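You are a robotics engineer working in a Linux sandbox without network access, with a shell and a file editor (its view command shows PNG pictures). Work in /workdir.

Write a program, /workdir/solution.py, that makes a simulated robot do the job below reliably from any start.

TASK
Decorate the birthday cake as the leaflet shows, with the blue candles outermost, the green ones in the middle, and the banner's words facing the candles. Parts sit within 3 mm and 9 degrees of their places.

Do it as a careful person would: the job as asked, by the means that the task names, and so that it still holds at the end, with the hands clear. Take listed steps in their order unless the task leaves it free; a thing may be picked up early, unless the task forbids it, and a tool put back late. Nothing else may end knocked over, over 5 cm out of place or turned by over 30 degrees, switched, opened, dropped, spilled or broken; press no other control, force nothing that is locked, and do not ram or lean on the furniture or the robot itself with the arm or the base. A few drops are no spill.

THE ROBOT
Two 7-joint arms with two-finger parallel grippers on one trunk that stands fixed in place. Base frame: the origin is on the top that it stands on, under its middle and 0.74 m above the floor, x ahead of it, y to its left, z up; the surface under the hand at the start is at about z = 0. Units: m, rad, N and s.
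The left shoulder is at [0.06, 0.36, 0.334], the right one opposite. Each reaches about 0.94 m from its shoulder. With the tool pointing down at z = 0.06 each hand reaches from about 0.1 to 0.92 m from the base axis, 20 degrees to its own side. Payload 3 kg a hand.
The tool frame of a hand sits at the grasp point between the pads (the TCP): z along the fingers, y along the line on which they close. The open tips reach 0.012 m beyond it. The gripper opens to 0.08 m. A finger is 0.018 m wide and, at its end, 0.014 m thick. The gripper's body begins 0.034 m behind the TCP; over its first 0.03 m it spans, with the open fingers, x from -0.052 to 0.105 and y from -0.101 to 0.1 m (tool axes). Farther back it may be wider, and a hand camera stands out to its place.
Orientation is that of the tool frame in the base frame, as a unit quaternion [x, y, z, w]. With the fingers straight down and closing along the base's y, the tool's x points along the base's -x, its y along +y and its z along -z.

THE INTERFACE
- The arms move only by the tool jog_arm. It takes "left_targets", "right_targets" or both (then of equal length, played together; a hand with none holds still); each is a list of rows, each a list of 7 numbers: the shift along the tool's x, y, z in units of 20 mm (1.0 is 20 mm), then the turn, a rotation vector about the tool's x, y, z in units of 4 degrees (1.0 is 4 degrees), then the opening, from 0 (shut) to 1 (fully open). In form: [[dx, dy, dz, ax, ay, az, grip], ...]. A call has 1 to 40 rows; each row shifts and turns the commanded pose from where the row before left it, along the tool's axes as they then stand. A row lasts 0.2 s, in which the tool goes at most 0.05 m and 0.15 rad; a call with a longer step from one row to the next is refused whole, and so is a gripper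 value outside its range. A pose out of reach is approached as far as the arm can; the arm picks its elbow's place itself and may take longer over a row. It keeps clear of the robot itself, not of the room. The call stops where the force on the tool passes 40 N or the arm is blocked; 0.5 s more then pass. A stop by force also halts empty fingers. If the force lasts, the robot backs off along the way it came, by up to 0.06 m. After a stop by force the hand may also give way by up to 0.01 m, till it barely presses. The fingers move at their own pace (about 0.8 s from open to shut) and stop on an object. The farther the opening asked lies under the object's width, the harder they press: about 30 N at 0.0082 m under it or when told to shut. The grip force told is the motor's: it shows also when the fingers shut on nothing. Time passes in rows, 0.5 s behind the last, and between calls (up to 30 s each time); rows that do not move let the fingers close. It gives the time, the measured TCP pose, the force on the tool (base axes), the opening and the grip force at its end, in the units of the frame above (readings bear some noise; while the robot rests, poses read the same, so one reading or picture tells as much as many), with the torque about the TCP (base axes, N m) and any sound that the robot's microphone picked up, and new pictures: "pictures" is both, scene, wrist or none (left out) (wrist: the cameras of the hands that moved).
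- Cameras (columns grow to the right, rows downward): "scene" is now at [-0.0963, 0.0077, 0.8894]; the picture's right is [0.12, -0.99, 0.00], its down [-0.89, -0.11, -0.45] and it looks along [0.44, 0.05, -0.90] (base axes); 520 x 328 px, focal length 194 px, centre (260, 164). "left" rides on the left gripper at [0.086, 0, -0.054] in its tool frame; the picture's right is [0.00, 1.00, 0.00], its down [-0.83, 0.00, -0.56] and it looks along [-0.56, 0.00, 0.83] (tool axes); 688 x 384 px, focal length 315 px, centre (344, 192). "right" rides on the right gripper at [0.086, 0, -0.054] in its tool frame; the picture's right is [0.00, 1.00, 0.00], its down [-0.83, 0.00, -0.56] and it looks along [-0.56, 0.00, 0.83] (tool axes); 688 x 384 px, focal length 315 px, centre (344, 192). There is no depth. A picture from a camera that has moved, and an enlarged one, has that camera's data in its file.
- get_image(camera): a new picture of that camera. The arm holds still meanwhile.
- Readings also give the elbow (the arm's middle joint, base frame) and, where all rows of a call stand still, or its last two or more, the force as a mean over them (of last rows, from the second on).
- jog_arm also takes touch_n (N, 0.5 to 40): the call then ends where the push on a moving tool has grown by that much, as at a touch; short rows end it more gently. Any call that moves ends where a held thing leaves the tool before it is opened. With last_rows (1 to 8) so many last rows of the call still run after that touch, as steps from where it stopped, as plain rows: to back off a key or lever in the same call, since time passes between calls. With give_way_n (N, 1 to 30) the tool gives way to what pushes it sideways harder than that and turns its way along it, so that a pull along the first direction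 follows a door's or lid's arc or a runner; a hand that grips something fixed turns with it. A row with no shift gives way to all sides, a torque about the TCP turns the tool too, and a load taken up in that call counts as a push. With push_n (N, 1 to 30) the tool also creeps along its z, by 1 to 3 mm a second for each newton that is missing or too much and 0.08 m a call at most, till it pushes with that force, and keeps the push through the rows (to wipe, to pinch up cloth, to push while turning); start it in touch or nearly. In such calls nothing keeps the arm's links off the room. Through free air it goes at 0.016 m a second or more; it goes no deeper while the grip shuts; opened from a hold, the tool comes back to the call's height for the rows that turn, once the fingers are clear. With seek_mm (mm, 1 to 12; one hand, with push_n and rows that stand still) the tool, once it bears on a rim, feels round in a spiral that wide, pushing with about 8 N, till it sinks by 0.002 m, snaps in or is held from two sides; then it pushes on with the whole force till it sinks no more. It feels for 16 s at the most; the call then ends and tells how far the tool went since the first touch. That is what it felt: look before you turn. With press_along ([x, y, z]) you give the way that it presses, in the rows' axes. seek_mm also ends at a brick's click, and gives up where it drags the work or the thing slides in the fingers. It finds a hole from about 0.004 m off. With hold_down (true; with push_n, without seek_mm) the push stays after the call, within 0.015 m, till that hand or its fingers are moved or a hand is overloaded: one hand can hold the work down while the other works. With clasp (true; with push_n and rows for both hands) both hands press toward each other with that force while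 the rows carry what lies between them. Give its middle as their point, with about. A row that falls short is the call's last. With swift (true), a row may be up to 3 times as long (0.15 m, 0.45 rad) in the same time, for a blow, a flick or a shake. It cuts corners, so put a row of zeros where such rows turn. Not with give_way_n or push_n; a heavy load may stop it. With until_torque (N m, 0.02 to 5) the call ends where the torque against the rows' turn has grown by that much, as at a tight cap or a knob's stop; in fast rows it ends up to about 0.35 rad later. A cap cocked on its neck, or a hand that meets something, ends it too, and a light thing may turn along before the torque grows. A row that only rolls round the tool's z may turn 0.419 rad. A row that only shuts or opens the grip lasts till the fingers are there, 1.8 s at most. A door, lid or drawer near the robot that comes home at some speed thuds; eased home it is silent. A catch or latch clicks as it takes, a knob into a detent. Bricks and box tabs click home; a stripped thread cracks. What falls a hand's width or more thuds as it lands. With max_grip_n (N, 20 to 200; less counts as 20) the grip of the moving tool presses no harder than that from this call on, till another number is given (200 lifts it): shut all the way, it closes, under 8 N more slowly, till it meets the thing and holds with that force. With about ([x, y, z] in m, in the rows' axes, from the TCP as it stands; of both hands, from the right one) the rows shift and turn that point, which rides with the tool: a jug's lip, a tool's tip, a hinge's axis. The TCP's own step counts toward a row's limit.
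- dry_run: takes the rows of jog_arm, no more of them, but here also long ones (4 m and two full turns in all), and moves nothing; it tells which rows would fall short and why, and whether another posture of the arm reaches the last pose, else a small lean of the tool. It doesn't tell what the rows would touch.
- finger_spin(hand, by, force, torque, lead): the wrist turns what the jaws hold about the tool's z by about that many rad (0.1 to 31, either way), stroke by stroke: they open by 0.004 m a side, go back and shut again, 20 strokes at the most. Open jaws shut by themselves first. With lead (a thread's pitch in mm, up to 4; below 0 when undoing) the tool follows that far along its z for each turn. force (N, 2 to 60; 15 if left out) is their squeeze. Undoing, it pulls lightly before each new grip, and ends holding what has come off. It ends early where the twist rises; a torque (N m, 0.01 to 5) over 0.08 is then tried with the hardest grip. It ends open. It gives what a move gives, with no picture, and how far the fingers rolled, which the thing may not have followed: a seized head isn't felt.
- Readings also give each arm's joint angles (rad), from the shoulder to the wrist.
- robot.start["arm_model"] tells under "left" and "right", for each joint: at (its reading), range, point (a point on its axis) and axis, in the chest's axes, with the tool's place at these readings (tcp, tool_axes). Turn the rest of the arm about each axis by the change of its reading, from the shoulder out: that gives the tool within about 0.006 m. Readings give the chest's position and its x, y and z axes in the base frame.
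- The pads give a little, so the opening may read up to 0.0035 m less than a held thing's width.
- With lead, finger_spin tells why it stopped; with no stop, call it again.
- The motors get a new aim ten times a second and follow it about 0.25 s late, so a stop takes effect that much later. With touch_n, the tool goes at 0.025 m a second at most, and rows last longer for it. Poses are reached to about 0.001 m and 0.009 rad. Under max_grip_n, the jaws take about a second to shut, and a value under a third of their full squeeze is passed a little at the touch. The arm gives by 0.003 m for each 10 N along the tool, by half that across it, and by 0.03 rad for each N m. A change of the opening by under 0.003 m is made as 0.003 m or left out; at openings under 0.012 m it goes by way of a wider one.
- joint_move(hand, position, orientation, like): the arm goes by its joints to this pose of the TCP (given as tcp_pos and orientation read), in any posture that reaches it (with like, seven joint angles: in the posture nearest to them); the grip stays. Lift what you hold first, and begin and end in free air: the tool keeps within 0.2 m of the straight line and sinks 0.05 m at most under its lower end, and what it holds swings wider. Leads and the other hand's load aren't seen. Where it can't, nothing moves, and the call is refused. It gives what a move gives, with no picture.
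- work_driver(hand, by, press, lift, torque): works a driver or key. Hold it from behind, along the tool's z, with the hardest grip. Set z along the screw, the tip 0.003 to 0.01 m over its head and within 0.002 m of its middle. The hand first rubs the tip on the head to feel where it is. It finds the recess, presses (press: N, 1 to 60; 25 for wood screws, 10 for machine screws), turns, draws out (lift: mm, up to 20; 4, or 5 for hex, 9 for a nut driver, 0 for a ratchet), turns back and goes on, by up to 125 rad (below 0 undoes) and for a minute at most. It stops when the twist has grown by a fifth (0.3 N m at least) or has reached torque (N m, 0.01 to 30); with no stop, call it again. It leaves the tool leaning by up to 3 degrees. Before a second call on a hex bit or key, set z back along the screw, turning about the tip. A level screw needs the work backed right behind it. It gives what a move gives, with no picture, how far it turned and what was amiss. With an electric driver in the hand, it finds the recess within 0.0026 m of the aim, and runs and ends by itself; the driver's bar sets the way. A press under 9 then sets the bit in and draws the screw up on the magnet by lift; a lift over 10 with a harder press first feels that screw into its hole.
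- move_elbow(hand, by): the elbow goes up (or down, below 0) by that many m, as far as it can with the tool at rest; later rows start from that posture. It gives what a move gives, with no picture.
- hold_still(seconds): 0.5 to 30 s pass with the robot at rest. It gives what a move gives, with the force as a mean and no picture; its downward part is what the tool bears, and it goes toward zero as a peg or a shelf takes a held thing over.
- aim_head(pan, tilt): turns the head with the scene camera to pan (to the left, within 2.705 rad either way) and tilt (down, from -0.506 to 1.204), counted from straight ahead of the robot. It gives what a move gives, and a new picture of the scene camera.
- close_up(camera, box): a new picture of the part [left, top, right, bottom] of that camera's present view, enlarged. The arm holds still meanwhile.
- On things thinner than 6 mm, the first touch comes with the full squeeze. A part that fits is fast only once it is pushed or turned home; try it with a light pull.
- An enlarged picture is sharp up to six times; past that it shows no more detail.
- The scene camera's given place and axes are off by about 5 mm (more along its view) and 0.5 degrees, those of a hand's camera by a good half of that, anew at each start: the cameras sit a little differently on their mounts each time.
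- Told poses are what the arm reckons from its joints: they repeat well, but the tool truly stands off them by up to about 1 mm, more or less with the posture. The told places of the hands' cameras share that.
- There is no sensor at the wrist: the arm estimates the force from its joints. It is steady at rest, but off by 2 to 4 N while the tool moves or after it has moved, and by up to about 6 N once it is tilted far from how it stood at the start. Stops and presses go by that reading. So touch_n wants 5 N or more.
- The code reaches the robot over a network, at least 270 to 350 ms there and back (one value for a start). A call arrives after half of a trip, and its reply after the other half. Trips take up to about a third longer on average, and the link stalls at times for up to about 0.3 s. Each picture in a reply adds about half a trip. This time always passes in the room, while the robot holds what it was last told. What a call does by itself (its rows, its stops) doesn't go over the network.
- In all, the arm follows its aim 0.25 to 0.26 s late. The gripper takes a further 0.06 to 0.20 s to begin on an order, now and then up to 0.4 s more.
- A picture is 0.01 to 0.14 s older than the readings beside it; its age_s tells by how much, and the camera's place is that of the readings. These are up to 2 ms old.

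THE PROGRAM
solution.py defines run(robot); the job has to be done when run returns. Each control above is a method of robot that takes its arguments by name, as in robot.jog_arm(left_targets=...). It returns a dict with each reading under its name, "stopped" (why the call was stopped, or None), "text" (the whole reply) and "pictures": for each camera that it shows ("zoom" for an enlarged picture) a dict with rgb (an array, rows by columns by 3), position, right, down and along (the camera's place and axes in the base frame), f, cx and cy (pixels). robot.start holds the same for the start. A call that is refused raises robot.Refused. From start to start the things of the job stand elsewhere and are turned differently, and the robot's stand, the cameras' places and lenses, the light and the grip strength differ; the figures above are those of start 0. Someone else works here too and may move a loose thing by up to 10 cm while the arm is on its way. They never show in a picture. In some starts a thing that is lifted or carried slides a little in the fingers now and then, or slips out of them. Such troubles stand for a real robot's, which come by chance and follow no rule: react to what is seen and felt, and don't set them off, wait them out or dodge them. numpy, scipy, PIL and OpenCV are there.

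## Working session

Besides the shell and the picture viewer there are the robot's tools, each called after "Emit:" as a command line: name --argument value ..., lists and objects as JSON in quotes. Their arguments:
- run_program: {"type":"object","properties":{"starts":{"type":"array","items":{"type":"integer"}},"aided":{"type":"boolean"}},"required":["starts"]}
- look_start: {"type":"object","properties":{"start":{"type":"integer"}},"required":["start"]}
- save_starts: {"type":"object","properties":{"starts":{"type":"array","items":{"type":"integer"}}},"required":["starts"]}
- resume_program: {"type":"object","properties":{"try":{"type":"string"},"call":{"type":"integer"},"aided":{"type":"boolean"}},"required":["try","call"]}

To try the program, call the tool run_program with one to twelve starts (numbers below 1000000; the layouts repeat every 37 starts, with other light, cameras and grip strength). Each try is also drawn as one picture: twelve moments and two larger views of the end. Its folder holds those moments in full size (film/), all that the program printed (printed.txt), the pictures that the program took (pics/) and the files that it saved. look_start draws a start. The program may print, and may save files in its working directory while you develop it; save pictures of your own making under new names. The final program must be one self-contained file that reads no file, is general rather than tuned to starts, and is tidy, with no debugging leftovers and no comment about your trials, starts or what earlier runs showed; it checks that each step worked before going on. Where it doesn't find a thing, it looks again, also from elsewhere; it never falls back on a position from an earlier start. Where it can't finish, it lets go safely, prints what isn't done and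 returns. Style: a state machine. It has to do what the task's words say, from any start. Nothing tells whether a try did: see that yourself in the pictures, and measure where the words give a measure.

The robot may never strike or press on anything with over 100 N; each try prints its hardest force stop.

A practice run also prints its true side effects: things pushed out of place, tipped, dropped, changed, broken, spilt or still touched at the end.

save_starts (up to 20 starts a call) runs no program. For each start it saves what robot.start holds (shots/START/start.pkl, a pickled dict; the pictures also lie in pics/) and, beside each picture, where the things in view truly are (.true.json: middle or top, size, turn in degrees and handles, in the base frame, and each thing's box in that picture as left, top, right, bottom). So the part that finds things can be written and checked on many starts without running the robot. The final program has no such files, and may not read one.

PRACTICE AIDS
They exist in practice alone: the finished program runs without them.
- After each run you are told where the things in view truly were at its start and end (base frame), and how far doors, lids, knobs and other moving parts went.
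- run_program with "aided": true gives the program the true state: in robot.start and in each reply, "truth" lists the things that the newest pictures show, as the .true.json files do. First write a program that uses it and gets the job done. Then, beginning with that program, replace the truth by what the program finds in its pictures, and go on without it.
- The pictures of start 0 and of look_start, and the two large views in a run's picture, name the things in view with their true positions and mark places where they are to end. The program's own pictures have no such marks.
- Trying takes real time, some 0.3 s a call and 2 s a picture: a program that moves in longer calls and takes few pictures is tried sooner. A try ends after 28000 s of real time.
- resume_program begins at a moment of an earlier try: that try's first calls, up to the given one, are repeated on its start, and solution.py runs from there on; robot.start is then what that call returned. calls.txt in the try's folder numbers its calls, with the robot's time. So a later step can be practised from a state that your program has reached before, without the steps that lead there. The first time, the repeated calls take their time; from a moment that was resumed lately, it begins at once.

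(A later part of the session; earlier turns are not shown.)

```bash
cd /workdir; cat dev/tr.sh dev/fm.py; grep -B22 "seat of.*not to be made out" runs/018_start39/log.txt | cut -c1-150 | head -30;  grep -B22 "seat of.*not to be made out" runs/018_start43/log.txt | cut -c1-150 | head -30
```

```text
#!/bin/bash
# tr.sh run [before] [which]: context before troubles
awk -v B=${2:-8} -v W="${3:-}" '{ if ($0 !~ /^      alt/) {buf[++n]=$0} } /!! TROUBLE/{k++; if (W=="" || index(","W",", ","k",")) {for(i=n-B;i<n;i++) if(i>last) print substr(buf[i],1,'${4:-190}'); print "-----"}; last=n}' /workdir/runs/$1/log.txt
import sys,cv2,numpy as np
# fm.py run n n n ...  -> v/a.png ; packs the fit overlays into rows of tiles
run=sys.argv[1]; tiles=[]; sc=0.66; cols=3
for n in sys.argv[2:]:
    if n[0]=='s': sc=float(n[1:]); cols=int(1400/688/sc+.3); continue
    im=cv2.imread(f'/workdir/runs/{run}/fits/{int(n):03d}.jpg')
    tiles+=[cv2.resize(im[:,i:i+688],None,fx=sc,fy=sc,interpolation=cv2.INTER_AREA) for i in range(0,im.shape[1],688)]
while len(tiles)%cols: tiles.append(tiles[0]*0)
cv2.imwrite('/workdir/v/a.png',np.vstack([np.hstack(tiles[i:i+cols]) for i in range(0,len(tiles),cols)]))
== align call=435 t=874 real=2129 cpu=257 pics=182 seat=the white candle holder at (-18.4, -68.6) mm
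  reach right w=14 lean=22 cost=0.4 at=[312.5  28.  107.7] z=[-0.21, -0.31, -0.93]
    [436] move left [412.1 592.7 506.2] dq=0.03 open=16.0 
    [437] move right [312.5  28.  187.8] dq=0.01 open=12.9 
    [438] move left [475.8  84.4 479.8] dq=0.04 open=16.0 
    [439] move left [452.7 -42.5 231.5] dq=0.01 open=16.0 
  fit#136 register hole q=0.84 sup=[0.88, 0.78] seen=[15, 13] strain=0.9 d=[ 0.9 -0.5 -0.3] rot=0.0 at=[312.6  26.8  85.7] tilt=0.0
  fit#137 measure_held candle holder q=0.72 sup=[0.69, 0.75] seen=[76, 62] strain=1.2 d=[-0.5 -1.3 -0.2] rot=0.0 at=[311.7  25.9 166.2] tilt=0.8
    [444] jog right n=4 d=[22.1 -0.2 51.5] g=0.0 open=12.9 F=[-0.5 -0.8  1.1] 
  fit#138 register hole q=0.62 sup=[0.84, 0.4] seen=[13, 13] strain=0.3 d=[-0.  0.  0.] rot=0.0 at=[312.6  26.9  85.7] tilt=0.0
  fit#139 measure_held candle holder q=0.86 sup=[0.86, 0.85] seen=[76, 39] strain=1.1 d=[ 0.1  0.1 -0. ] rot=0.0 at=[312.1  27.1 108.9] tilt=0.4
    [447] move left [577.4  89.6 622.9] dq=0.02 open=16.0 
    [448] move left [373.3 204.4 222.3] dq=0.00 open=16.0 
  fit#140 register hole q=0.67 sup=[0.84, 0.4, 0.88] seen=[13, 13, 7] strain=0.5 d=[-0.  0.  0.] rot=0.0 at=[312.6  26.9  85.7] tilt=0.0
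  fit#141 measure_held candle holder q=0.86 sup=[0.87, 0.85, 0.86] seen=[76, 38, 73] strain=1.4 d=[ 0.   0.1 -0.3] rot=0.0 at=[312.2  27.2 108.9] tilt
    [450] move left [423.7 172.4 298.6] dq=0.02 open=16.0 
    [451] move left [512.6  92.6 352.9] dq=0.08 open=16.0 
  fit#142 register hole q=0.67 sup=[0.86, 0.4, 0.88, 0.65] seen=[13, 13, 6, 14] strain=0.7 d=[0. 0. 0.] rot=0.0 at=[312.6  26.9  85.7] tilt=0.0
  fit#143 measure_held candle holder q=0.87 sup=[0.86, 0.85, 0.86, 0.88] seen=[76, 40, 73, 59] strain=1.5 d=[-0. -0. -0.] rot=0.0 at=[312.1  27.1 108.
    [453] move left [472.6 195.  189.4] dq=0.01 open=16.0 
  fit#144 register hole q=0.69 sup=[0.84, 0.4, 0.87, 0.65, 0.91] seen=[13, 13, 7, 14, 5] strain=0.7 d=[ 0. -0.  0.] rot=0.0 at=[312.6  26.9  85.7] til
  fit#145 measure_held candle holder q=0.87 sup=[0.86, 0.85, 0.86, 0.89, 0.89] seen=[76, 40, 73, 60, 68] strain=1.6 d=[ 0.1 -0.1  0. ] rot=0.0 at=[312
the seat of the white candle holder at (-18.4, -68.6) mm is not to be made out
  fit#85 measure_held banner q=0.68 sup=[0.51, 0.79] seen=[165, 245] strain=3.0 d=[-1.4 -3.  -1.1] rot=2.5 at=[ 411.6 -340.6  246.3] tilt=2.4
    [241] jog right n=3 d=[14.  -3.  40.7] g=0.0 open=2.4 F=[ 0.5 -0.2  0.7] 
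  fit#86 register post q=0.76 sup=[0.0, 0.76] seen=[0, 169] strain=0.7 d=[-0.2 -0.   0. ] rot=0.0 at=[ 409.5 -278.   122.5] tilt=0.6
  fit#87 register post q=0.71 sup=[0.57, 0.84] seen=[73, 75] strain=3.9 d=[ 0.2  0.2 -0. ] rot=0.0 at=[ 416.7 -398.   121.8] tilt=1.5
  fit#88 measure_held banner q=0.60 sup=[0.42, 0.7] seen=[157, 290] strain=2.9 d=[ 1.6  0.8 -0.1] rot=3.3 at=[ 415.1 -335.9  203.5] tilt=4.2
  fit#89 measure_held banner q=0.62 sup=[0.43, 0.72] seen=[157, 289] strain=2.9 d=[ 1.6  0.6 -0.1] rot=3.6 at=[ 415.1 -336.   203.5] tilt=4.4
    [244] move left [ 518.2 -193.5  213.9] dq=0.03 open=16.2 
    [245] move left [ 323.  -233.8  276.9] dq=0.02 open=16.2 
  fit#90 register post q=0.78 sup=[0.0, 0.79, 0.77] seen=[0, 168, 59] strain=2.2 d=[-0.5 -0.1  0. ] rot=0.0 at=[ 409.  -278.1  122.5] tilt=0.3
  fit#91 register post q=0.63 sup=[0.76, 0.84, 0.21] seen=[87, 74, 64] strain=3.2 d=[ 1.   0.8 -0.1] rot=0.0 at=[ 417.7 -397.3  121.7] tilt=1.1
  fit#92 measure_held banner q=0.54 sup=[0.37, 0.71, 0.45] seen=[157, 291, 218] strain=3.2 d=[-0.1 -0.3  0.6] rot=0.0 at=[ 415.  -336.4  203.7] tilt=4
  fit#93 measure_held banner q=0.55 sup=[0.45, 0.68, 0.46] seen=[158, 289, 214] strain=1.1 d=[0.5 0.3 0.6] rot=0.0 at=[ 415.6 -335.7  203.7] tilt=3.4
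    [247] move left [472.  -46.2 323.8] dq=0.00 open=16.2 
  fit#94 register post q=0.79 sup=[0.0, 0.76, 0.87, 0.82] seen=[0, 171, 53, 58] strain=1.8 d=[-0.2 -0.   0. ] rot=0.0 at=[ 408.8 -278.1  122.5] tilt=0
  fit#95 register post q=0.40 sup=[0.47, 0.81, 0.14, 0.3] seen=[89, 75, 72, 159] strain=5.6 d=[-1.6  0.6  0.1] rot=0.0 at=[ 416.  -396.7  121.8] tilt=
  fit#96 measure_held banner q=0.54 sup=[0.35, 0.72, 0.44, 0.55] seen=[156, 290, 220, 140] strain=4.5 d=[-1.1 -0.7  0. ] rot=0.4 at=[ 414.8 -336.2  20
  fit#97 measure_held banner q=0.55 sup=[0.35, 0.73, 0.44, 0.56] seen=[156, 290, 220, 140] strain=4.4 d=[-1.1 -0.7  0.1] rot=0.5 at=[ 414.8 -336.2  20
    [249] move left [ 420.3 -123.1  279. ] dq=0.02 open=16.2 
  fit#98 register post q=0.78 sup=[0.0, 0.75, 0.87, 0.82, 0.76] seen=[0, 171, 53, 54, 88] strain=1.7 d=[-0.5  0.   0. ] rot=0.0 at=[ 408.3 -278.1  122
  fit#99 register post q=0.35 sup=[0.29, 0.86, 0.08, 0.32, 0.28] seen=[87, 75, 63, 159, 157] strain=4.3 d=[-0.8 -1.6  0.1] rot=0.0 at=[ 415.2 -398.3  
  fit#100 measure_held banner q=0.49 sup=[0.37, 0.71, 0.43, 0.5, 0.3] seen=[157, 290, 221, 141, 167] strain=3.9 d=[ 0.1  0.2 -0. ] rot=0.0 at=[ 414.8 
  fit#101 measure_held banner q=0.49 sup=[0.37, 0.71, 0.42, 0.5, 0.3] seen=[157, 290, 221, 141, 168] strain=3.9 d=[ 0.1  0.2 -0. ] rot=0.0 at=[ 414.8 
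the seat of the teal banner at (0, 48) mm is not to be made out
```

```bash
cd /workdir; python dev/fm.py 018_start43 s0.66 85 87 88 91; grep -h "TROUBLE" -B1 runs/018_start{38,39,42,43,44,51,53}/log.txt | grep -v TROUBLE | grep -v "^--" | cut -c1-120 | sed 's/ at (.*mm//' | sort | uniq -c | sort -rn
```

```text
     11 no camera gets a view
      9 the left arm finds no way
      8 the seat of the white candle holder is not to be made out
      4 the right arm finds no way
      3 the seat of the teal banner is not to be made out
      3 a part is not to be found
      2 the right camera gets no view of the seat
      1 the yellow star has not gone home
      1 the star is not to be made out in the fingers
      1 the left hand did not get hold of the banner
      1 the left camera gets no view of the seat
      1 the candle holder is no longer there
```

View /workdir/v/a.png

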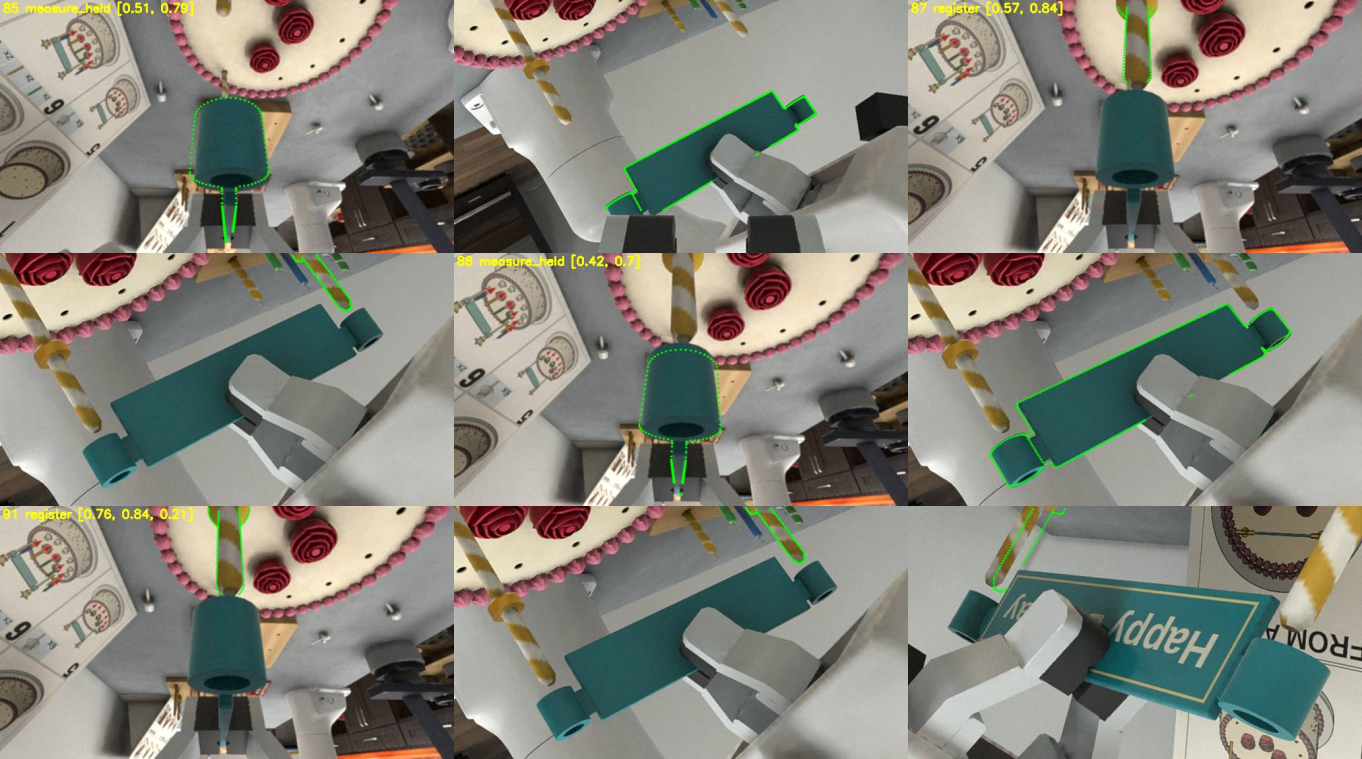

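```bash
cd /workdir; wc -l src/*.py; ls runs | tail -20; cat dev/mk.sh; cat dev/hooks.py
```

```text
   146 src/a_geom.py
   107 src/b_arm.py
   298 src/c_space.py
   233 src/d_body.py
   328 src/e_fit.py
   152 src/f_kit.py
   357 src/g_table.py
   190 src/h_plan.py
   219 src/i_crew.py
   548 src/j_job.py
  2578 total
018_start42
018_start43
018_start44
018_start47
018_start49
018_start51
018_start52
018_start53
019_start115
019_start123
019_start41
019_start49
019_start78
019_start86
020_start39
020_start41
020_start42
020_start49
021_start41
022_start41
#!/bin/bash
# usage: mk.sh 'dict(parts=2)'
cd /workdir; { cat src/*.py; echo; cat dev/hooks.py; echo "DEV=${1:-dict()}"; } > solution.py; python -m py_compile solution.py


# ======================= DEV HOOKS
import pickle,time,os,sys,traceback,io
np.set_printoptions(suppress=True,linewidth=170,precision=1)
LOG=open('log.txt','w',buffering=1); _print=print; T0=time.time()
LAST=['']; QLOG=open('q.txt','w',buffering=1)
def print(*a):
    LOG.write(' '.join(map(str,a))+'\n')
    if not str(a[0]).startswith('!!'): LAST[0]=str(a[0])
class Spy:
    def __init__(s,robot): s.r=robot; s.start=robot.start; s.Refused=robot.Refused; s.truth=robot.start.get('truth',[]); s.calls=DEV.get('call',0); s.time=0; s.pics=0
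    def __getattr__(s,name):
        f=getattr(s.r,name)
        def call(**k):
            try: r=f(**k)
            except s.Refused as e:
                print('    REFUSED',name,e,np.round(k.get('like',[]),3).tolist(),'from',{h:q.round(3).tolist() for h,q in JOB[0].crew.q.items()}); raise
            s.calls+=1; s.truth=r.get('truth',s.truth); s.time=r.get('time',s.time); s.pics+=len(r.get('pictures') or {})
            for t in r.get('truth',[]):
                if t['name'] in ('birthday cake','cake','candle stand','rose stand') or 'cake' in t['name'] or 'stand' in t['name']:
                    c=np.array(t['centre']); o=s.__dict__.setdefault('big',{}).setdefault(t['name'],(c,t['yaw']))
                    if norm(c-o[0])>.0015: print(f"    MOVED [{s.calls}] {t['name']} {o[0]/MM} {o[1]} -> {c/MM} {t['yaw']}"); s.big[t['name']]=(c,t['yaw'])
            if name=='jog_arm':
                h='left' if 'left_targets' in k else 'right'; rows=np.array(k[h+'_targets'])
                print(f"    [{s.calls}] jog {h} n={len(rows)} d={rows[:,:3].sum(0)*20} g={rows[-1,6]*80:.1f} open={r[h+'_opening']*1e3:.1f} F={np.array(r[h+'_contact_force'])}",r['stopped'] or '')
            elif name=='joint_move':
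                h=k['hand']; print(f"    [{s.calls}] move {h} {np.array(k['position'])*1e3} dq={np.abs(np.array(r[h+'_joint angles'])-k['like']).max():.2f} open={r[h+'_opening']*1e3:.1f}",r['stopped'] or '')
            if name in('jog_arm','joint_move'): QLOG.write(f"{s.calls} {name} {h} {list(r['left_joint angles'])} {list(r['right_joint angles'])} {k.get('like')}\n")
            snd=[l for l in r.get('text','').split('\n') if 'sound' in l.lower() or 'heard' in l.lower()]
            if snd and 'none' not in snd[0].lower(): print('    SOUND',snd)
            return r
        return call
JOB=[0]; NFIT=[0]; QUIET=[0]
def _overlay(shape,fit,views,tag):
    ims=[]
    for v,sh in zip(views,fit.shifts):
        im=np.clip(v.rgb[:,:,::-1]*(130/max(v.rgb.mean(),60)),0,255).astype(np.uint8).copy()
        o=shape.outline(fit.pose,v)
        for u,w in v.project(fit.pose.to_world(o.points))+sh: cv2.circle(im,(int(u*8),int(w*8)),9,(0,255,0),-1,cv2.LINE_AA,3)
        ims.append(cv2.resize(im,(688,384)))
    NFIT[0]+=1; os.makedirs('fits',exist_ok=True)
    im=np.hstack(ims[:3]); cv2.putText(im,f'{NFIT[0]} {tag} {np.round(fit.support,2).tolist()}',(4,18),0,.6,(0,255,255),2)
    cv2.imwrite(f'fits/{NFIT[0]:03d}.jpg',im,[1,70])
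    return NFIT[0]
def _name(shape): return next((k.name for k in (ROSE,HOLDER,POST,CANDLE,STAR,BANNER) if k.shape is shape),'board' if shape in (STAND_SHAPE,BOARD_SHAPE) else 'pads' if shape is OPEN_PADS else 'hole')
def _report(shape,pose,fit,views,tag):
    n=_overlay(shape,fit,views,tag)
    d=(fit.pose.at(*shape.middle)-pose.at(*shape.middle))/MM
    print(f"  fit#{n} {tag} {_name(shape)} q={fit.quality:.2f} sup={np.round(fit.support,2).tolist()} seen={np.round(fit.seen).astype(int).tolist()} strain={fit.strain:.1f} d={d} rot={fit.pose.gap_to(pose)[1]/DEG:.1f} at={fit.pose.at(*shape.middle)/MM} tilt={angle_between(fit.pose.z,UP)/DEG:.1f}")
_fit=fit_pose
def fit_pose(shape,pose,freedom,views,rng,count=1200):
    fit=_fit(shape,pose,freedom,views,rng,count)
    if not QUIET[0]: _report(shape,pose,fit,views,sys._getframe(1).f_code.co_name)
    return fit
_best=best_fits
def best_fits(shape,*a,**k):
    QUIET[0]+=1; fits=_best(shape,*a,**k); QUIET[0]-=1
    if not QUIET[0]: _report(shape,fits[0].pose,fits[0],a[1],sys._getframe(1).f_code.co_name)
    return fits
_loose=Table.fit_loose
def _fl(s,kind,spot,views,rivals=()):
    QUIET[0]+=1; fit=_loose(s,kind,spot,views,rivals); QUIET[0]-=1; _report(kind.shape,fit.pose,fit,views,'fit_loose'); return fit
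Table.fit_loose=_fl
_m=Pattern.matches
def _ma(s,*a,**k):
    r=_m(s,*a,**k)
    if sys._getframe(1).f_code.co_name=='has_moved': print(f'  stay {s.colour} {len(s.on)} {r[0][1]:.2f}')
    return r
Pattern.matches=_ma
class _P(pickle.Pickler):
    def persistent_id(s,o): return s.names.get(id(o))
def _consts(): return {k:v for k,v in globals().items() if isinstance(v,(Kind,Shape)) and k.isupper()}
def _save(job,path):
    with open(path,'wb') as f:
        p=_P(f); p.names={id(v):k for k,v in _consts().items()}; p.names[id(job.crew.robot)]='robot'
        p.names.update({id(v):'class '+k for k,v in globals().items() if isinstance(v,type) and v.__module__==__name__})
        p.dump(job)
def _load(path,robot):
    u=type('U',(pickle.Unpickler,),dict(persistent_load=lambda s,k: robot if k=='robot' else globals()[k.split()[-1]]))(open(path,'rb'))
    j=u.load()
    for k in ('drags','alarms','reviews','strokes','passes','shoves'): j.__dict__.setdefault(k,0)
    j.__dict__.setdefault('gauge',None)
    for p in j.table.parts:
        for v in p.views: v.__dict__.setdefault('offset',np.zeros(3))
    return j
View.__getstate__=lambda s:{k:v for k,v in s.__dict__.items() if k not in('tensor','edge_distance','logs','colour_numbers')}
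def run(robot):
    robot=Spy(robot); troubles=[]
    if DEV.get('state'):
        job=_load(DEV['state'],robot); job.crew.read(robot.start); state=getattr(job,DEV.get('enter','choose'))
    else: job=Job(robot); state=job.prepare
    JOB[0]=job; os.makedirs('states',exist_ok=True)
    if 'setup' in DEV: DEV['setup'](job)
    try:
        while state:
            name=state.__name__; t=time.process_time()
            if name in DEV.get('save',('choose',)):
                os.makedirs('states',exist_ok=True); _save(job,f'states/{robot.calls:04d}_{name}.pkl')
            print(f"== {name} call={robot.calls} t={robot.time:.0f} real={time.time()-T0:.0f} cpu={time.process_time():.0f} pics={robot.pics} seat={job.seat}")
            if name=='approach' or name=='align':
                r=job.reach; print(f"  reach {r.hand} w={r.hold.width/MM:.0f} lean={angle_between(r.hold.tool.z,-UP)/DEG:.0f} cost={r.cost:.1f} at={r.tool.p/MM} z={r.tool.z.round(2).tolist()}")
            if name in DEV.get('before',{}): DEV['before'][name](job)
            state=job.step(state)
            if state==job.recover or name=='start_over':
                print('!! TROUBLE'); _save(job,f'states/{robot.calls:04d}_trouble.pkl'); troubles.append(f'{robot.calls}:{LAST[0]}')
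                if len(troubles)>=DEV.get('troubles',99): break
            if name=='check' and job.seat.part:
                c=job.seat.part.middle; near=[t for t in robot.truth if norm(np.array(t['centre'])-c)<.02]
                print('  truth',[(t['name'],(np.array(t['centre'])/MM).round().tolist(),t['tilt'],t['yaw']) for t in near],'mine',c/MM)
            if sum(s.part is not None for s in job.table.seats)>=DEV.get('parts',99): break
    except Exception:
        print(traceback.format_exc()); _print(traceback.format_exc()[-700:])
    _print('done',sum(s.part is not None for s in job.table.seats),f't={robot.time:.0f} real={time.time()-T0:.0f} cpu={time.process_time():.0f}',troubles)
def _stop(job): raise SystemError('stop')
```

```bash
cd /workdir; cat src/j_job.py
```

```text
# ---------------------------------------------------------------- the state machine

OVERHEAD = np.array([[0, 1, 0], [1, 0, 0], [0, 0, -1.0]])  # a camera that looks straight down
MOST_SURVEYS = 5
MOST_FAILURES = 14
MOST_DRAGS = 40
MOST_REVIEWS = 3
MOST_STROKES = 24


class Job:
    """Each state does one step, checks it, and returns the next state."""

    def __init__(self, robot):
        self.rng = np.random.default_rng(0)
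        self.table = Table(self.rng)
        self.crew = Crew(robot, self.table, self.rng)
        self.seat = self.part = self.reach = self.onward = self.gauge = self.drop = self.hunt = None
        self.choice = []  # the parts that would do for the seat
        self.ignored = []  # the parts that the fingers may touch
        self.calibrated = set()
        self.surveys = self.plans = self.passes = self.drags = self.strokes = self.alarms = self.reviews = 0

    def work(self):
        state = self.prepare
        while state:
            state = self.step(state)

    def step(self, state):
        try:
            return state()
        except Lost as loss:
            print(loss)
            self.forget(loss.part)
        except Trouble as trouble:
            print(trouble)
        return self.recover

    def forget(self, part):
        """The part has to be found anew."""
        self.table.parts.remove(part)
        self.hunt = Search(self.table, part.middle)

    # ------------------------------------------------------------ looking round

    def prepare(self):
        for hand in HANDS:
            self.crew.jog(hand, self.crew.aim[hand].shifted(max(0.44 - self.crew.aim[hand].p[2], 0) * UP))
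        return self.survey

    def overhead_view(self, hand, y):
        crew, count = self.crew, 200
        spots = (0.33, y, 0.57) + self.rng.normal(size=(count, 3)) * 0.012 * min(self.surveys, 4)
        spin = self.rng.normal(size=(count, 3)) * DEG * (2, 3, 3) - 4 * DEG * EY
        tools = Pose(spots, rotation(spin) @ OVERHEAD) @ CAMERA_MOUNT.inverse()
        found = postures(crew.fixed_space(), hand, [tools], crew.opening[hand], 0.0, crew.q[hand], least=0.02, most=1)
        if not found:
            raise Trouble("there is no view from above")
        crew.travel(hand, found[0].q)
        if hand not in self.calibrated and not crew.holds_part(hand):
            crew.jog(hand, opening=FULL_OPENING)
            if calibrate_camera(crew, hand, self.rng):
                self.calibrated.add(hand)
        view = crew.shoot(hand)
        view.cast = crew.cast[hand] = np.median(view.chroma, axis=(0, 1))
        view.screens = []
        return view

    def survey(self):
        """Finds the cake, the stands, the leaflets and the loose parts."""
        table, crew = self.table, self.crew
        self.surveys += 1
        views = [self.overhead_view("right", -0.4), self.overhead_view("left", 0.0)]
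        centre = table.find_cake(views)
        if centre is None:
            raise Trouble("the cake is not to be seen")
        top = crew.shoot("left" if centre[1] > -0.2 else "right", centre + CAKE_TOP * UP + 0.09 * heading(circle(12)))
        top.screens, top.doubt = [], 0.5 * MM
        if not table.fit_cake(centre, [top]):
            raise Trouble("the holes in the cake are not to be made out")
        views.append(self.overhead_view("left", 0.36))
        table.find_boards(views)
        table.find_leaflets(views)
        if not (table.stand and table.leaflets):
            raise Trouble("the candle stand or the leaflet is not to be seen")
        if not self.hunt:
            table.find_walls(views)
            table.find_clutter(views)
            table.read_candle_colours(crew.shoot("right", table.stand.corners, 0.02).without(*table.parts))
            self.hunt = Search(table, min([*table.boards, table.cake], key=lambda t: t.shape is not BOARD_SHAPE).pose.p)
        self.gather("left", views[-1])
        return self.carry if crew.load else self.choose

    def gather(self, hand, view):
        """Takes a closer look at whatever might be a missing part, and notes those that are."""
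        table = self.table
        for kind, colour in table.missing():
            for spot in sorted(table.stray_spots(view, colour), key=lambda spot: norm(spot - self.hunt.middle))[:10]:
                if (kind, colour) not in table.missing():
                    break
                close = self.crew.shoot(hand, [spot], 0.012 + 1.2 * kind.shape.radius)
                fit = table.fit_loose(kind, spot, [close])
                part = Part(kind.shape, fit.pose, kind, colour, views=[close])
                is_new = all(norm(part.middle - known.middle) > 0.009 for known in table.parts)
                if is_new and fit.quality > SURE_FIT and colour_share(part, colour, close) > 0.25:
                    table.parts.append(part)
        view.screens = table.screens()
        self.hunt.note(view)

    def search(self):
        """Looks for missing parts at places that no view has shown yet."""
        crew, points = self.crew, self.hunt.next_points()
        if points is None:
            self.hunt = Search(self.table, self.hunt.middle)
            raise Trouble("a part is not to be found")
        hand = crew.look_at(points, crew.eyes_round(points.mean(0), (0.3, 0.5), (50, 90)))
        self.gather(hand, crew.shoot(hand))
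        return self.carry if crew.load else self.choose

    # ------------------------------------------------------------ fetching a part

    def choose(self):
        """Takes the next seat in the leaflet's order."""
        table = self.table
        open_seats = [seat for seat in table.seats if not seat.part and seat.failures < MOST_FAILURES
                      and all(under.part for under in seat.on)]
        if not open_seats:
            return self.review
        self.seat, self.plans, self.passes = open_seats[0], 0, 0
        spare = table.spare_parts(self.seat.kind, self.seat.colour)
        if not spare or (table.missing() and self.hunt.looks < 3):
            return self.search
        self.choice = [part for part in spare if table.is_on_cake(part)] or spare
        sticks = [part for kind in STICKS for part in table.parts if part.kind is kind and part.base is table.stand]
        if all(part.is_stuck for part in self.choice) and sticks and self.strokes < MOST_STROKES:
            self.strokes += 1
            self.choice = [min(sticks, key=lambda part: part.failures)]
            self.seat = table.home_of(self.choice[0])
        self.onward = onward_costs(table, self.crew.fixed_space(self.choice), self.seat)
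        if np.isinf(list(self.onward.values())).all():
            self.seat.failures += 3
            raise Trouble(f"no hand gets at the seat of {self.seat}")
        return self.plan

    def best_reach(self, part, ignored, onward=None):
        """The best way for either hand to take the part, or None. Without onward costs a pinch will do."""
        space, holds, found = self.crew.fixed_space(ignored), part.kind.holds, []
        costs = [hold.cost + self.rng.uniform(0, 0.7) * part.failures for hold in holds]
        for hand, near in self.crew.q.items():
            if onward:
                found += reaches(space, hand, part.pose @ part.kind.spins, holds, costs + onward[hand], near, 1)
            else:
                found += pinches(space, hand, part, near, self.rng)
        return min(found, key=lambda reach: reach.cost, default=None)

    def plan(self):
        """Chooses the part, the hand and the hold. If no part offers a firm hold, one is to be dragged."""
        self.plans += 1
        choice = sorted(self.choice, key=lambda part: (part.failures, part is not self.part))
        loose = [part for part in choice if not part.base]
        ways = [(part, [part], self.onward) for part in choice if part.base or part.failures % 4 < 3]
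        if self.drags < MOST_DRAGS:
            ways += [(part, [part, *nudged], None) for nudged in ([], self.table.loose_parts) for part in loose]
        for self.part, self.ignored, onward in ways if self.plans < 6 else ():
            self.reach = self.best_reach(self.part, self.ignored, onward)
            if self.reach:
                return self.approach
        for part in loose:
            part.is_stuck = True
        raise Trouble(f"no hand gets at the {self.seat.kind.name}")

    def approach(self):
        """Comes to the part in two steps, measuring it anew before each."""
        part, reach, crew, table = self.part, self.reach, self.crew, self.table
        hand, relative = reach.hand, part.pose.inverse() @ reach.tool
        crew.travel(hand, reach.q)
        crew.jog(hand, opening=reach.hold.opening)
        wide = crew.shoot(hand)
        for thing in (table.cake, table.stand, *table.boards):
            if norm(thing.pose.p - part.pose.p) < 0.19 and thing.shape is not RACK_SHAPE:
                if self.alarms < 2 and table.has_moved(thing, wide):
                    return self.start_over
                if thing is not table.cake:
                    table.refit_board(thing, [wide])
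        views = []
        for station in (1, 2):
            view = crew.shoot(hand, part.corners)
            if view.outline_length(part) > LEAST_OUTLINE:
                views.append(view)
                self.measure_part(views)
            if part.colour != self.seat.colour:
                return self.choose
            tool = part.pose @ relative
            distance, angle = tool.gap_to(reach.tool)
            gap = sweep_clearance(crew.fixed_space(self.ignored), stations_of(join([tool]))[1:3], reach.hold.opening)[0]
            if distance > 0.012 or angle > 15 * DEG or gap < -0.5 * MM:
                part.views += views[-1:]
                return self.plan
            if station == 1:
                crew.steer(hand, stations_of(tool)[1])
        self.grip(hand, tool, reach.hold)
        width = reach.hold.width if reach.hold.firm else crew.opening[hand]
        crew.load = Load(hand, part, Hold(part.pose.inverse() @ crew.tool[hand], width, 0.0))
        if not reach.hold.firm:
            return self.drag
        axis = part.pose.z if part.base else UP
        part.base, part.views = None, []
        crew.steer(hand, crew.tool[hand].shifted(0.025 * axis), crew.tool[hand].shifted(LIFT * UP), speed=0.06)
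        return self.carry

    def measure_part(self, views):
        """Finds the part again, where it stands or lies."""
        part, kind = self.part, self.part.kind
        views = [view.without(part) for view in views]
        if part.base:
            spin = 25 * DEG if kind is STAR else None
            freedom = part_freedom(kind, part.pose, 2 * MM, 0.5 * MM, 1.5 * DEG, spin, part.pose.p)
        else:
            part.pose = self.table.grounded(part.shape, part.pose, (part.views + views)[-2:][0])
            freedom = self.table.loose_freedom(kind, part.pose, 2.5 * MM, 5 * DEG)
        earlier = [view.without(part) for view in part.views[-2:]]
        fit = fit_pose(part.shape, part.pose, freedom, views + earlier, self.rng, 2000)
        if not part.base and (min(fit.support[:len(views)]) < 0.8 or kind.oddness(fit.pose) > 3):
            fit = self.table.fit_loose(kind, part.pose.at(*part.shape.centroid), views + earlier, [fit])
        if fit.support[len(views) - 1] < 0.4:
            if part.base and part.failures < 3:
                raise Trouble(f"the {kind.name} is not to be made out")
            raise Lost(part, "is no longer there")
        part.pose = fit.pose
        if kind is CANDLE:
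            part.colour = max(CANDLE_SPOTS.values(), key=lambda colour: colour_share(part, colour, views[0]))

    def grip(self, hand, tool, hold):
        """Goes in to the tool pose and shuts the fingers; backs out again if that fails."""
        crew, start = self.crew, self.crew.tool[hand]
        crew.steer(hand, tool, speed=0.025, touch_n=BUMP_FORCE)
        if norm(crew.tool[hand].p - tool.p) < 5 * MM:
            crew.jog(hand, opening=0, max_grip_n=GRIP_FORCE)
            if max(hold.firm * hold.width - 5 * MM, MM) < crew.opening[hand] < hold.width + 3.5 * MM:
                return
        found = crew.opening[hand]
        crew.jog(hand, opening=max(hold.opening, found + 0.006))
        crew.steer(hand, start, speed=0.08)
        self.part.views = self.part.views[-1:]
        raise Trouble(f"the {hand} hand did not get hold of the {self.part.kind.name}")

    def drag(self):
        """Drags the nipped part to a place where there is room to take it."""
        crew, table, hand, count = self.crew, self.table, self.reach.hand, 1500
        tool, space, opening = crew.tool[hand], crew.fixed_space(self.ignored), self.reach.hold.opening
        shifts = self.rng.uniform(0.03, 0.18, (count, 1)) * heading(self.rng.uniform(-np.pi, np.pi, count))
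        yaws, rises = self.rng.normal(size=count) * 0.4, self.rng.choice([3 * MM, 0.04, LIFT], (count, 1))
        path = [Pose(tool.p + share * shifts + rises * UP, turn(UP, share * yaws) @ tool.R)
                for share in (0, 0.15, 0.3, 0.5, 0.75, 1)]
        spots = self.part.middle + shifts
        spots[:, 2] = table.ground(spots)
        end = Pose((tool.p + shifts) + (spots[:, 2:] - table.ground(self.part.middle[None])) * UP, path[-1].R)
        cost = cramping(crew.fixed_space([self.part]), spots) + 4 * norm(shifts) + 20 * rises[:, 0] + 60 * spots[:, 2]
        for tools in path[1:]:
            gap = replace(space, low=space.low - UP).distance((tools @ crew.load.hold.tool.inverse()).at(*self.part.shape.middle))
            cost += 100 * np.maximum(self.part.shape.radius - gap, 0)
        cost[(spots[:, 0] < 0.18) | (end.p[:, 2] > path[-1].p[:, 2])] = np.inf
        stations, space = [*path[1:], end, end.shifted(LIFT * UP)], crew.space_beside(OTHER[hand], space=space)
        for posture in postures(space, hand, stations, opening, cost, crew.q[hand], most=1):
            crew.steer(hand, *(tools[posture.index] for tools in (*path, end.shifted(MM * UP))), speed=0.025,
                       touch_n=BUMP_FORCE)
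        self.drags += 1
        return self.let_go(opening)

    def let_go(self, opening):
        """Leaves the held part on the table, and looks how it has come to lie."""
        crew = self.crew
        hand, part, crew.load = crew.load.hand, crew.carried(), None
        self.forget(part)
        crew.jog(hand, opening=opening)
        crew.steer(hand, crew.tool[hand].shifted(LIFT * UP), speed=0.08)
        self.gather(hand, crew.shoot(hand))
        return self.choose

    def stuck_part(self):
        """A loose part that no fingers get at, or None."""
        others = [part for part in self.table.loose_parts if part is not self.part]
        for part in others:
            if part.is_stuck is None:
                part.is_stuck = not self.best_reach(part, others)
            if part.is_stuck:
                return part
        return None

    def rake(self):
        """Sweeps a part out of its corner with the stick that is in the hand."""
        crew, part, hand = self.crew, self.stuck_part(), self.crew.load.hand
        self.strokes += 1
        stroke = rake_stroke(self.table, crew.fixed_space([part]), hand, crew.load, part, self.rng)
        if not stroke:
            self.strokes += 3
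            return self.hand_over
        stations, sweep = stroke
        crew.travel(hand, stations)
        crew.steer(hand, *sweep, speed=0.025, touch_n=BUMP_FORCE)
        self.forget(part)
        crew.steer(hand, crew.tool[hand].shifted(0.035 * UP), speed=0.1)
        self.gather(hand, crew.shoot(hand))
        return self.carry

    def measure_held(self, views):
        """Finds how the part sits in the fingers."""
        crew, part = self.crew, self.crew.carried()
        tool, views = crew.tool[crew.load.hand], [view.without(part) for view in views]
        wobble = (5 if part.kind is ROSE else 2) * DEG
        for slide in (1, 4):
            freedom = Freedom(tool.at(0, 0, PAD_MIDDLE), 1.5 * MM * tool.R.T * [[slide], [0.7], [slide]],
                              [wobble * tool.x, 4 * DEG * slide * tool.y, wobble * tool.z])
            fit = fit_pose(part.shape, part.pose, freedom, views, self.rng, 1200 * slide)
            if fit.quality > (SURE_FIT if slide == 1 else 0.4):
                crew.note_grasp(fit.pose)
                return fit
        crew.jog(crew.load.hand)
        raise Trouble(f"the {part.kind.name} is not to be made out in the fingers")

    def carry(self):
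        """Decides whether this hand seats the part or passes it on, or first rakes with it."""
        crew, table, kind = self.crew, self.table, self.part.kind
        hand = crew.load.hand
        view = crew.shoot(hand, crew.carried().corners)
        if view.outline_length(self.part) > LEAST_OUTLINE:
            self.measure_held([view])
        if kind in STICKS and self.strokes < MOST_STROKES:
            if table.missing() and self.hunt.looks < 3:
                return self.search
            if self.stuck_part():
                return self.rake
        for self.reach in seat_reaches(table, crew.fixed_space(), hand, self.seat, [crew.load.hold], True):
            if self.reach.cost < self.onward[OTHER[hand]].min() + PASS_COST + 1.5:
                seat = table.seat_pose(self.seat, table.marks(self.seat))
                self.drop = (self.reach.tool @ crew.load.hold.tool.inverse()).p[2] - seat.p[2]
                return self.align
        return self.hand_over

    def hand_over(self):
        """Passes the part to the other hand."""
        crew, part = self.crew, self.part
        self.passes += 1
        if self.passes % 5 == 0:
            raise Trouble(f"no hand finds a hold that brings the {part.kind.name} to its seat")
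        giver, taker = crew.load.hand, OTHER[crew.load.hand]
        for give, take in pass_plans(crew.fixed_space(), giver, crew.load.hold, part, self.onward[taker], self.rng):
            crew.jog(taker, opening=take.hold.opening)
            crew.travel(giver, give.q)
            if crew.try_travel(taker, take.q[0]):
                break
        else:
            raise Trouble(f"the {part.kind.name} cannot be passed on")
        relative = (give.tool @ give.hold.tool.inverse()).inverse() @ take.tool
        for station in (1, 2):
            views = [crew.shoot(hand, crew.carried().corners) for hand in (taker, giver)]
            views[0].doubt, views[1].doubt = 0.3 * MM, 1.2 * MM
            self.measure_held(views)
            tool = part.pose @ relative
            if hand_gaps(crew.tool[giver].inverse() @ join([tool]), take.hold.opening, give.hold.opening)[0] < 0:
                raise Trouble(f"the {part.kind.name} has slid in the fingers")
            if station == 1:
                crew.steer(taker, pass_stations(tool)[1], speed=0.1)
        self.grip(taker, tool, take.hold)
        crew.load = Load(taker, part, Hold(part.pose.inverse() @ crew.tool[taker], take.hold.width, 0.0))
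        crew.jog(giver, opening=give.hold.opening)
        crew.steer(giver, crew.tool[giver].shifted(-STANDOFF * crew.tool[giver].z), speed=0.08)
        return self.carry

    # ------------------------------------------------------------ seating it

    def sight(self, least_spread):
        """Measures the held part against its seat; the free hand goes on till both are seen from enough sides."""
        gauge, part = self.gauge, self.crew.carried()
        lower_end = part.pose.to_world(part.shape.corners[part.shape.corners[:, 2] < 0.07])
        points = np.concatenate([lower_end, gauge.mouths, gauge.mouths - (0.02 if self.seat.on else 0) * UP])
        views = [gauge.view(self.reach.hand, points)]
        for place in range(4):
            if place:
                gauge.move_observer(self.tool_for(self.seat.sink + HOVER), part, [view.pose.p for view in views[1:]])
            views.append(gauge.view(gauge.observer, points))
            shown = gauge.register(views)
            if shown.any(1).all() and gauge.spread(views, shown & self.measure_held(views).borne_out(15)) >= least_spread:
                return
        raise Trouble(f"the seat of {self.seat} is not to be made out")

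    def tool_for(self, height):
        """The tool pose at which the held part stands so high above its seat, lined up with it."""
        part, seat = self.crew.carried(), self.table.seat_pose(self.seat, self.gauge.marks)
        if part.kind.is_round:
            axes = swing(part.pose.z, seat.z) @ part.pose.R
        else:
            turned = seat @ part.kind.spins
            axes = turned.R[turned.gap_to(part.pose)[1].argmin()]
        return Pose(seat.p + height * seat.z, axes) @ self.crew.load.hold.tool

    def align(self):
        """Lines the part up just above its seat."""
        crew, table, part, hand = self.crew, self.table, self.part, self.reach.hand
        gauge = self.gauge = Gauge(crew, self.seat, self.reach)
        crew.travel(hand, self.reach.q[::-1])
        hover = self.tool_for(self.seat.sink + HOVER)
        gauge.move_observer(hover, part, [hover.at(*CAMERA_MOUNT.p)])
        if self.alarms < 2 and any(table.has_moved(table.base_of(self.seat), crew.shoot(hand)) for hand in HANDS):
            return self.start_over
        for attempt in range(5):
            self.sight(0.5 if attempt else 0.0)
            tool = self.tool_for(self.seat.sink + HOVER)
            miss = (tool @ crew.load.hold.tool.inverse()).p - part.pose.p
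            if attempt and norm(miss) < 2.5 * MM and tool.gap_to(crew.tool[hand])[1] < 3 * DEG:
                return self.insert
            if crew.steer(hand, *([] if attempt else [tool.shifted(0.015 * UP)]), tool, speed=0.08):
                break
        raise Trouble(f"the {part.kind.name} does not come to rest over its seat")

    def insert(self):
        """Lowers the part gently, and lets go just short of the end."""
        crew, kind, sink, hand = self.crew, self.part.kind, self.seat.sink, self.reach.hand
        for _ in range(3):
            tool = self.tool_for(sink + 2.5 * MM)
            if norm((tool.p - crew.tool[hand].p)[:2]) > 0.25 * MM:
                crew.steer(hand, tool, speed=0.02)
        above, inside, home = (self.tool_for(height) for height in (sink + 0.02, sink - 4 * MM, self.drop))
        crew.steer(hand, inside, speed=0.005, touch_n=TOUCH_FORCE)
        for _ in range(3):
            if crew.tool[hand].p[2] < inside.p[2] + 2.5 * MM and crew.tool[hand].p[2] > home.p[2] + 1.5 * MM:
                crew.steer(hand, home, speed=0.012, touch_n=TOUCH_FORCE)
        short = crew.tool[hand].p[2] - home.p[2]
        if short > 0.45 * (sink - self.drop):
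            crew.steer(hand, above, speed=0.04)
            raise Trouble(f"the {kind.name} does not go in")
        part, opening, crew.load = crew.carried(), crew.load.hold.opening, None
        part.pose, part.base = part.pose.shifted(-(short + self.drop) * UP), self.table.base_of(self.seat)
        crew.jog(hand, opening=opening)
        crew.steer(hand, stations_of(crew.tool[hand])[1], speed=0.08)
        return self.check

    def fit_seated(self, part, views):
        mouth = part.pose.at(0, 0, part.kind.mouth + part.kind.sink)
        freedom = part_freedom(part.kind, part.pose, 0.7 * MM, 3 * MM, 2.5 * DEG, 5 * DEG, mouth)
        return fit_pose(part.shape, part.pose, freedom, [view.without(part) for view in views], self.rng, 2500)

    def check(self):
        """Makes sure that the part stands in its seat."""
        part, gauge, hand = self.part, self.gauge, self.reach.hand
        points = part.corners[part.corners[:, 2] > part.base.corners[:, 2].max()]
        views = [gauge.view(hand, points)]
        for place in range(3):
            if place:
                gauge.move_observer(self.crew.tool[hand], part, [view.pose.p for view in views[1:]])
            views.append(gauge.view(gauge.observer, points))
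            fit = self.fit_seated(part, views)
            if fit.borne_out().sum() > (place < 2):
                break
        else:
            raise Lost(part, "has not stayed in its seat")
        part.pose, seat = fit.pose, self.table.seat_pose(self.seat, gauge.marks)
        self.crew.steer(hand, self.crew.tool[hand].shifted(RISE * UP), speed=0.1)
        if (fit.pose.p - seat.p) @ seat.z > 3.3 * MM or angle_between(fit.pose.z, UP) > 8 * DEG:
            raise Trouble(f"{self.seat} has not gone home")
        self.seat.part, self.alarms = part, 0
        print(f"{self.seat} is in place")
        return self.choose

    def review(self):
        """Looks the cake over. A part that two views do not show where they should has to be found anew."""
        crew, table = self.crew, self.table
        self.reviews += 1
        misses = {seat: 0 for seat in table.seats if seat.part and self.reviews <= MOST_REVIEWS}
        earlier = [table.cake.middle]
        while misses and len(earlier) < 6:
            parts = [seat.part for seat in misses]
            points = np.array([part.pose.at(0, 0, 0.8 * part.shape.corners[:, 2].max()) for part in parts])
            eyes = crew.eyes_round(points.mean(0), (0.27, 0.4), (25, 55))
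            cost = 4 * np.exp(-(norm(eyes[:, None] - np.array(earlier)) / 0.2) ** 2).sum(1)
            stacked = [seat.part for seat in table.seats if any(under in misses for under in seat.on)]
            hand = crew.look_at(points, eyes, cost, parts + stacked)
            view = crew.shoot(hand, np.concatenate([part.corners for part in parts]))
            earlier.append(view.pose.p)
            view.doubt = 1.5 * MM
            for seat in list(misses):
                fit = self.fit_seated(seat.part, [view])
                misses[seat] += fit.seen[0] > LEAST_OUTLINE
                if fit.borne_out().all():
                    del misses[seat]
        gone = [seat for seat in misses if misses[seat] > 1]
        for seat in gone:
            print(f"{seat} has left its seat")
            self.forget(seat.part)
            seat.part = None
        return self.choose if gone else self.finish

    # ------------------------------------------------------------ trouble, and the end

    def start_over(self):
        print("something has been moved")
        self.alarms += 1
        return self.survey

    def recover(self):
        """Tries again, now and then with a fresh look at the table or a fresh grip."""
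        if not self.seat:
            return self.survey if self.surveys < MOST_SURVEYS else self.finish
        self.seat.failures += 1
        if self.part:
            self.part.failures += 1
        if self.seat.failures > MOST_FAILURES + 2:
            return self.finish
        if self.crew.load and (self.seat.failures >= MOST_FAILURES or self.seat.failures % 4 == 0):
            return self.put_down
        if self.seat.failures % 4 == 3:
            return self.survey
        return self.carry if self.crew.load else self.choose

    def put_down(self):
        """Lays the held part on a free place of the table."""
        crew, count = self.crew, 600
        hand, opening, space = crew.load.hand, crew.load.hold.opening, crew.fixed_space()
        balls = crew.load_balls(hand)
        spin = rotation(self.rng.normal(size=(count, 3)) * (0.4, 0.4, 2))
        tools = Pose(self.rng.uniform((0.2, -0.4, 0), (0.6, 0.4, 0), (count, 3)), spin @ TOOL_DOWN)
        lowest = tools.to_world(balls[:, :3])[..., 2].min(-1)
        tools = tools.shifted((3 * MM - lowest)[:, None] * UP)
        room = replace(space, low=space.low - UP).hand_clearance(tools, opening, balls)
        cost = np.where(room > 0.025, 30 * tools.p[:, 2] + cramping(space, tools.p * (1, 1, 0)), np.inf)
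        found = postures(space, hand, [tools.shifted(LIFT * UP), tools], opening, cost, crew.q[hand], most=1)
        if not found:
            raise Trouble("there is no free place on the table")
        crew.travel(hand, found[0].q)
        crew.steer(hand, tools[found[0].index], speed=0.025, touch_n=BUMP_FORCE)
        return self.let_go(opening)

    def finish(self):
        """Lets go of what is held, takes the hands clear and tells what is not done."""
        for _ in range(3):
            if self.crew.load:
                self.step(self.put_down)
        for hand in HANDS:
            self.step(partial(self.crew.make_way, hand))
        for seat in self.table.seats:
            if not seat.part:
                print(f"not done: {seat}")


def run(robot):
    Job(robot).work()
```

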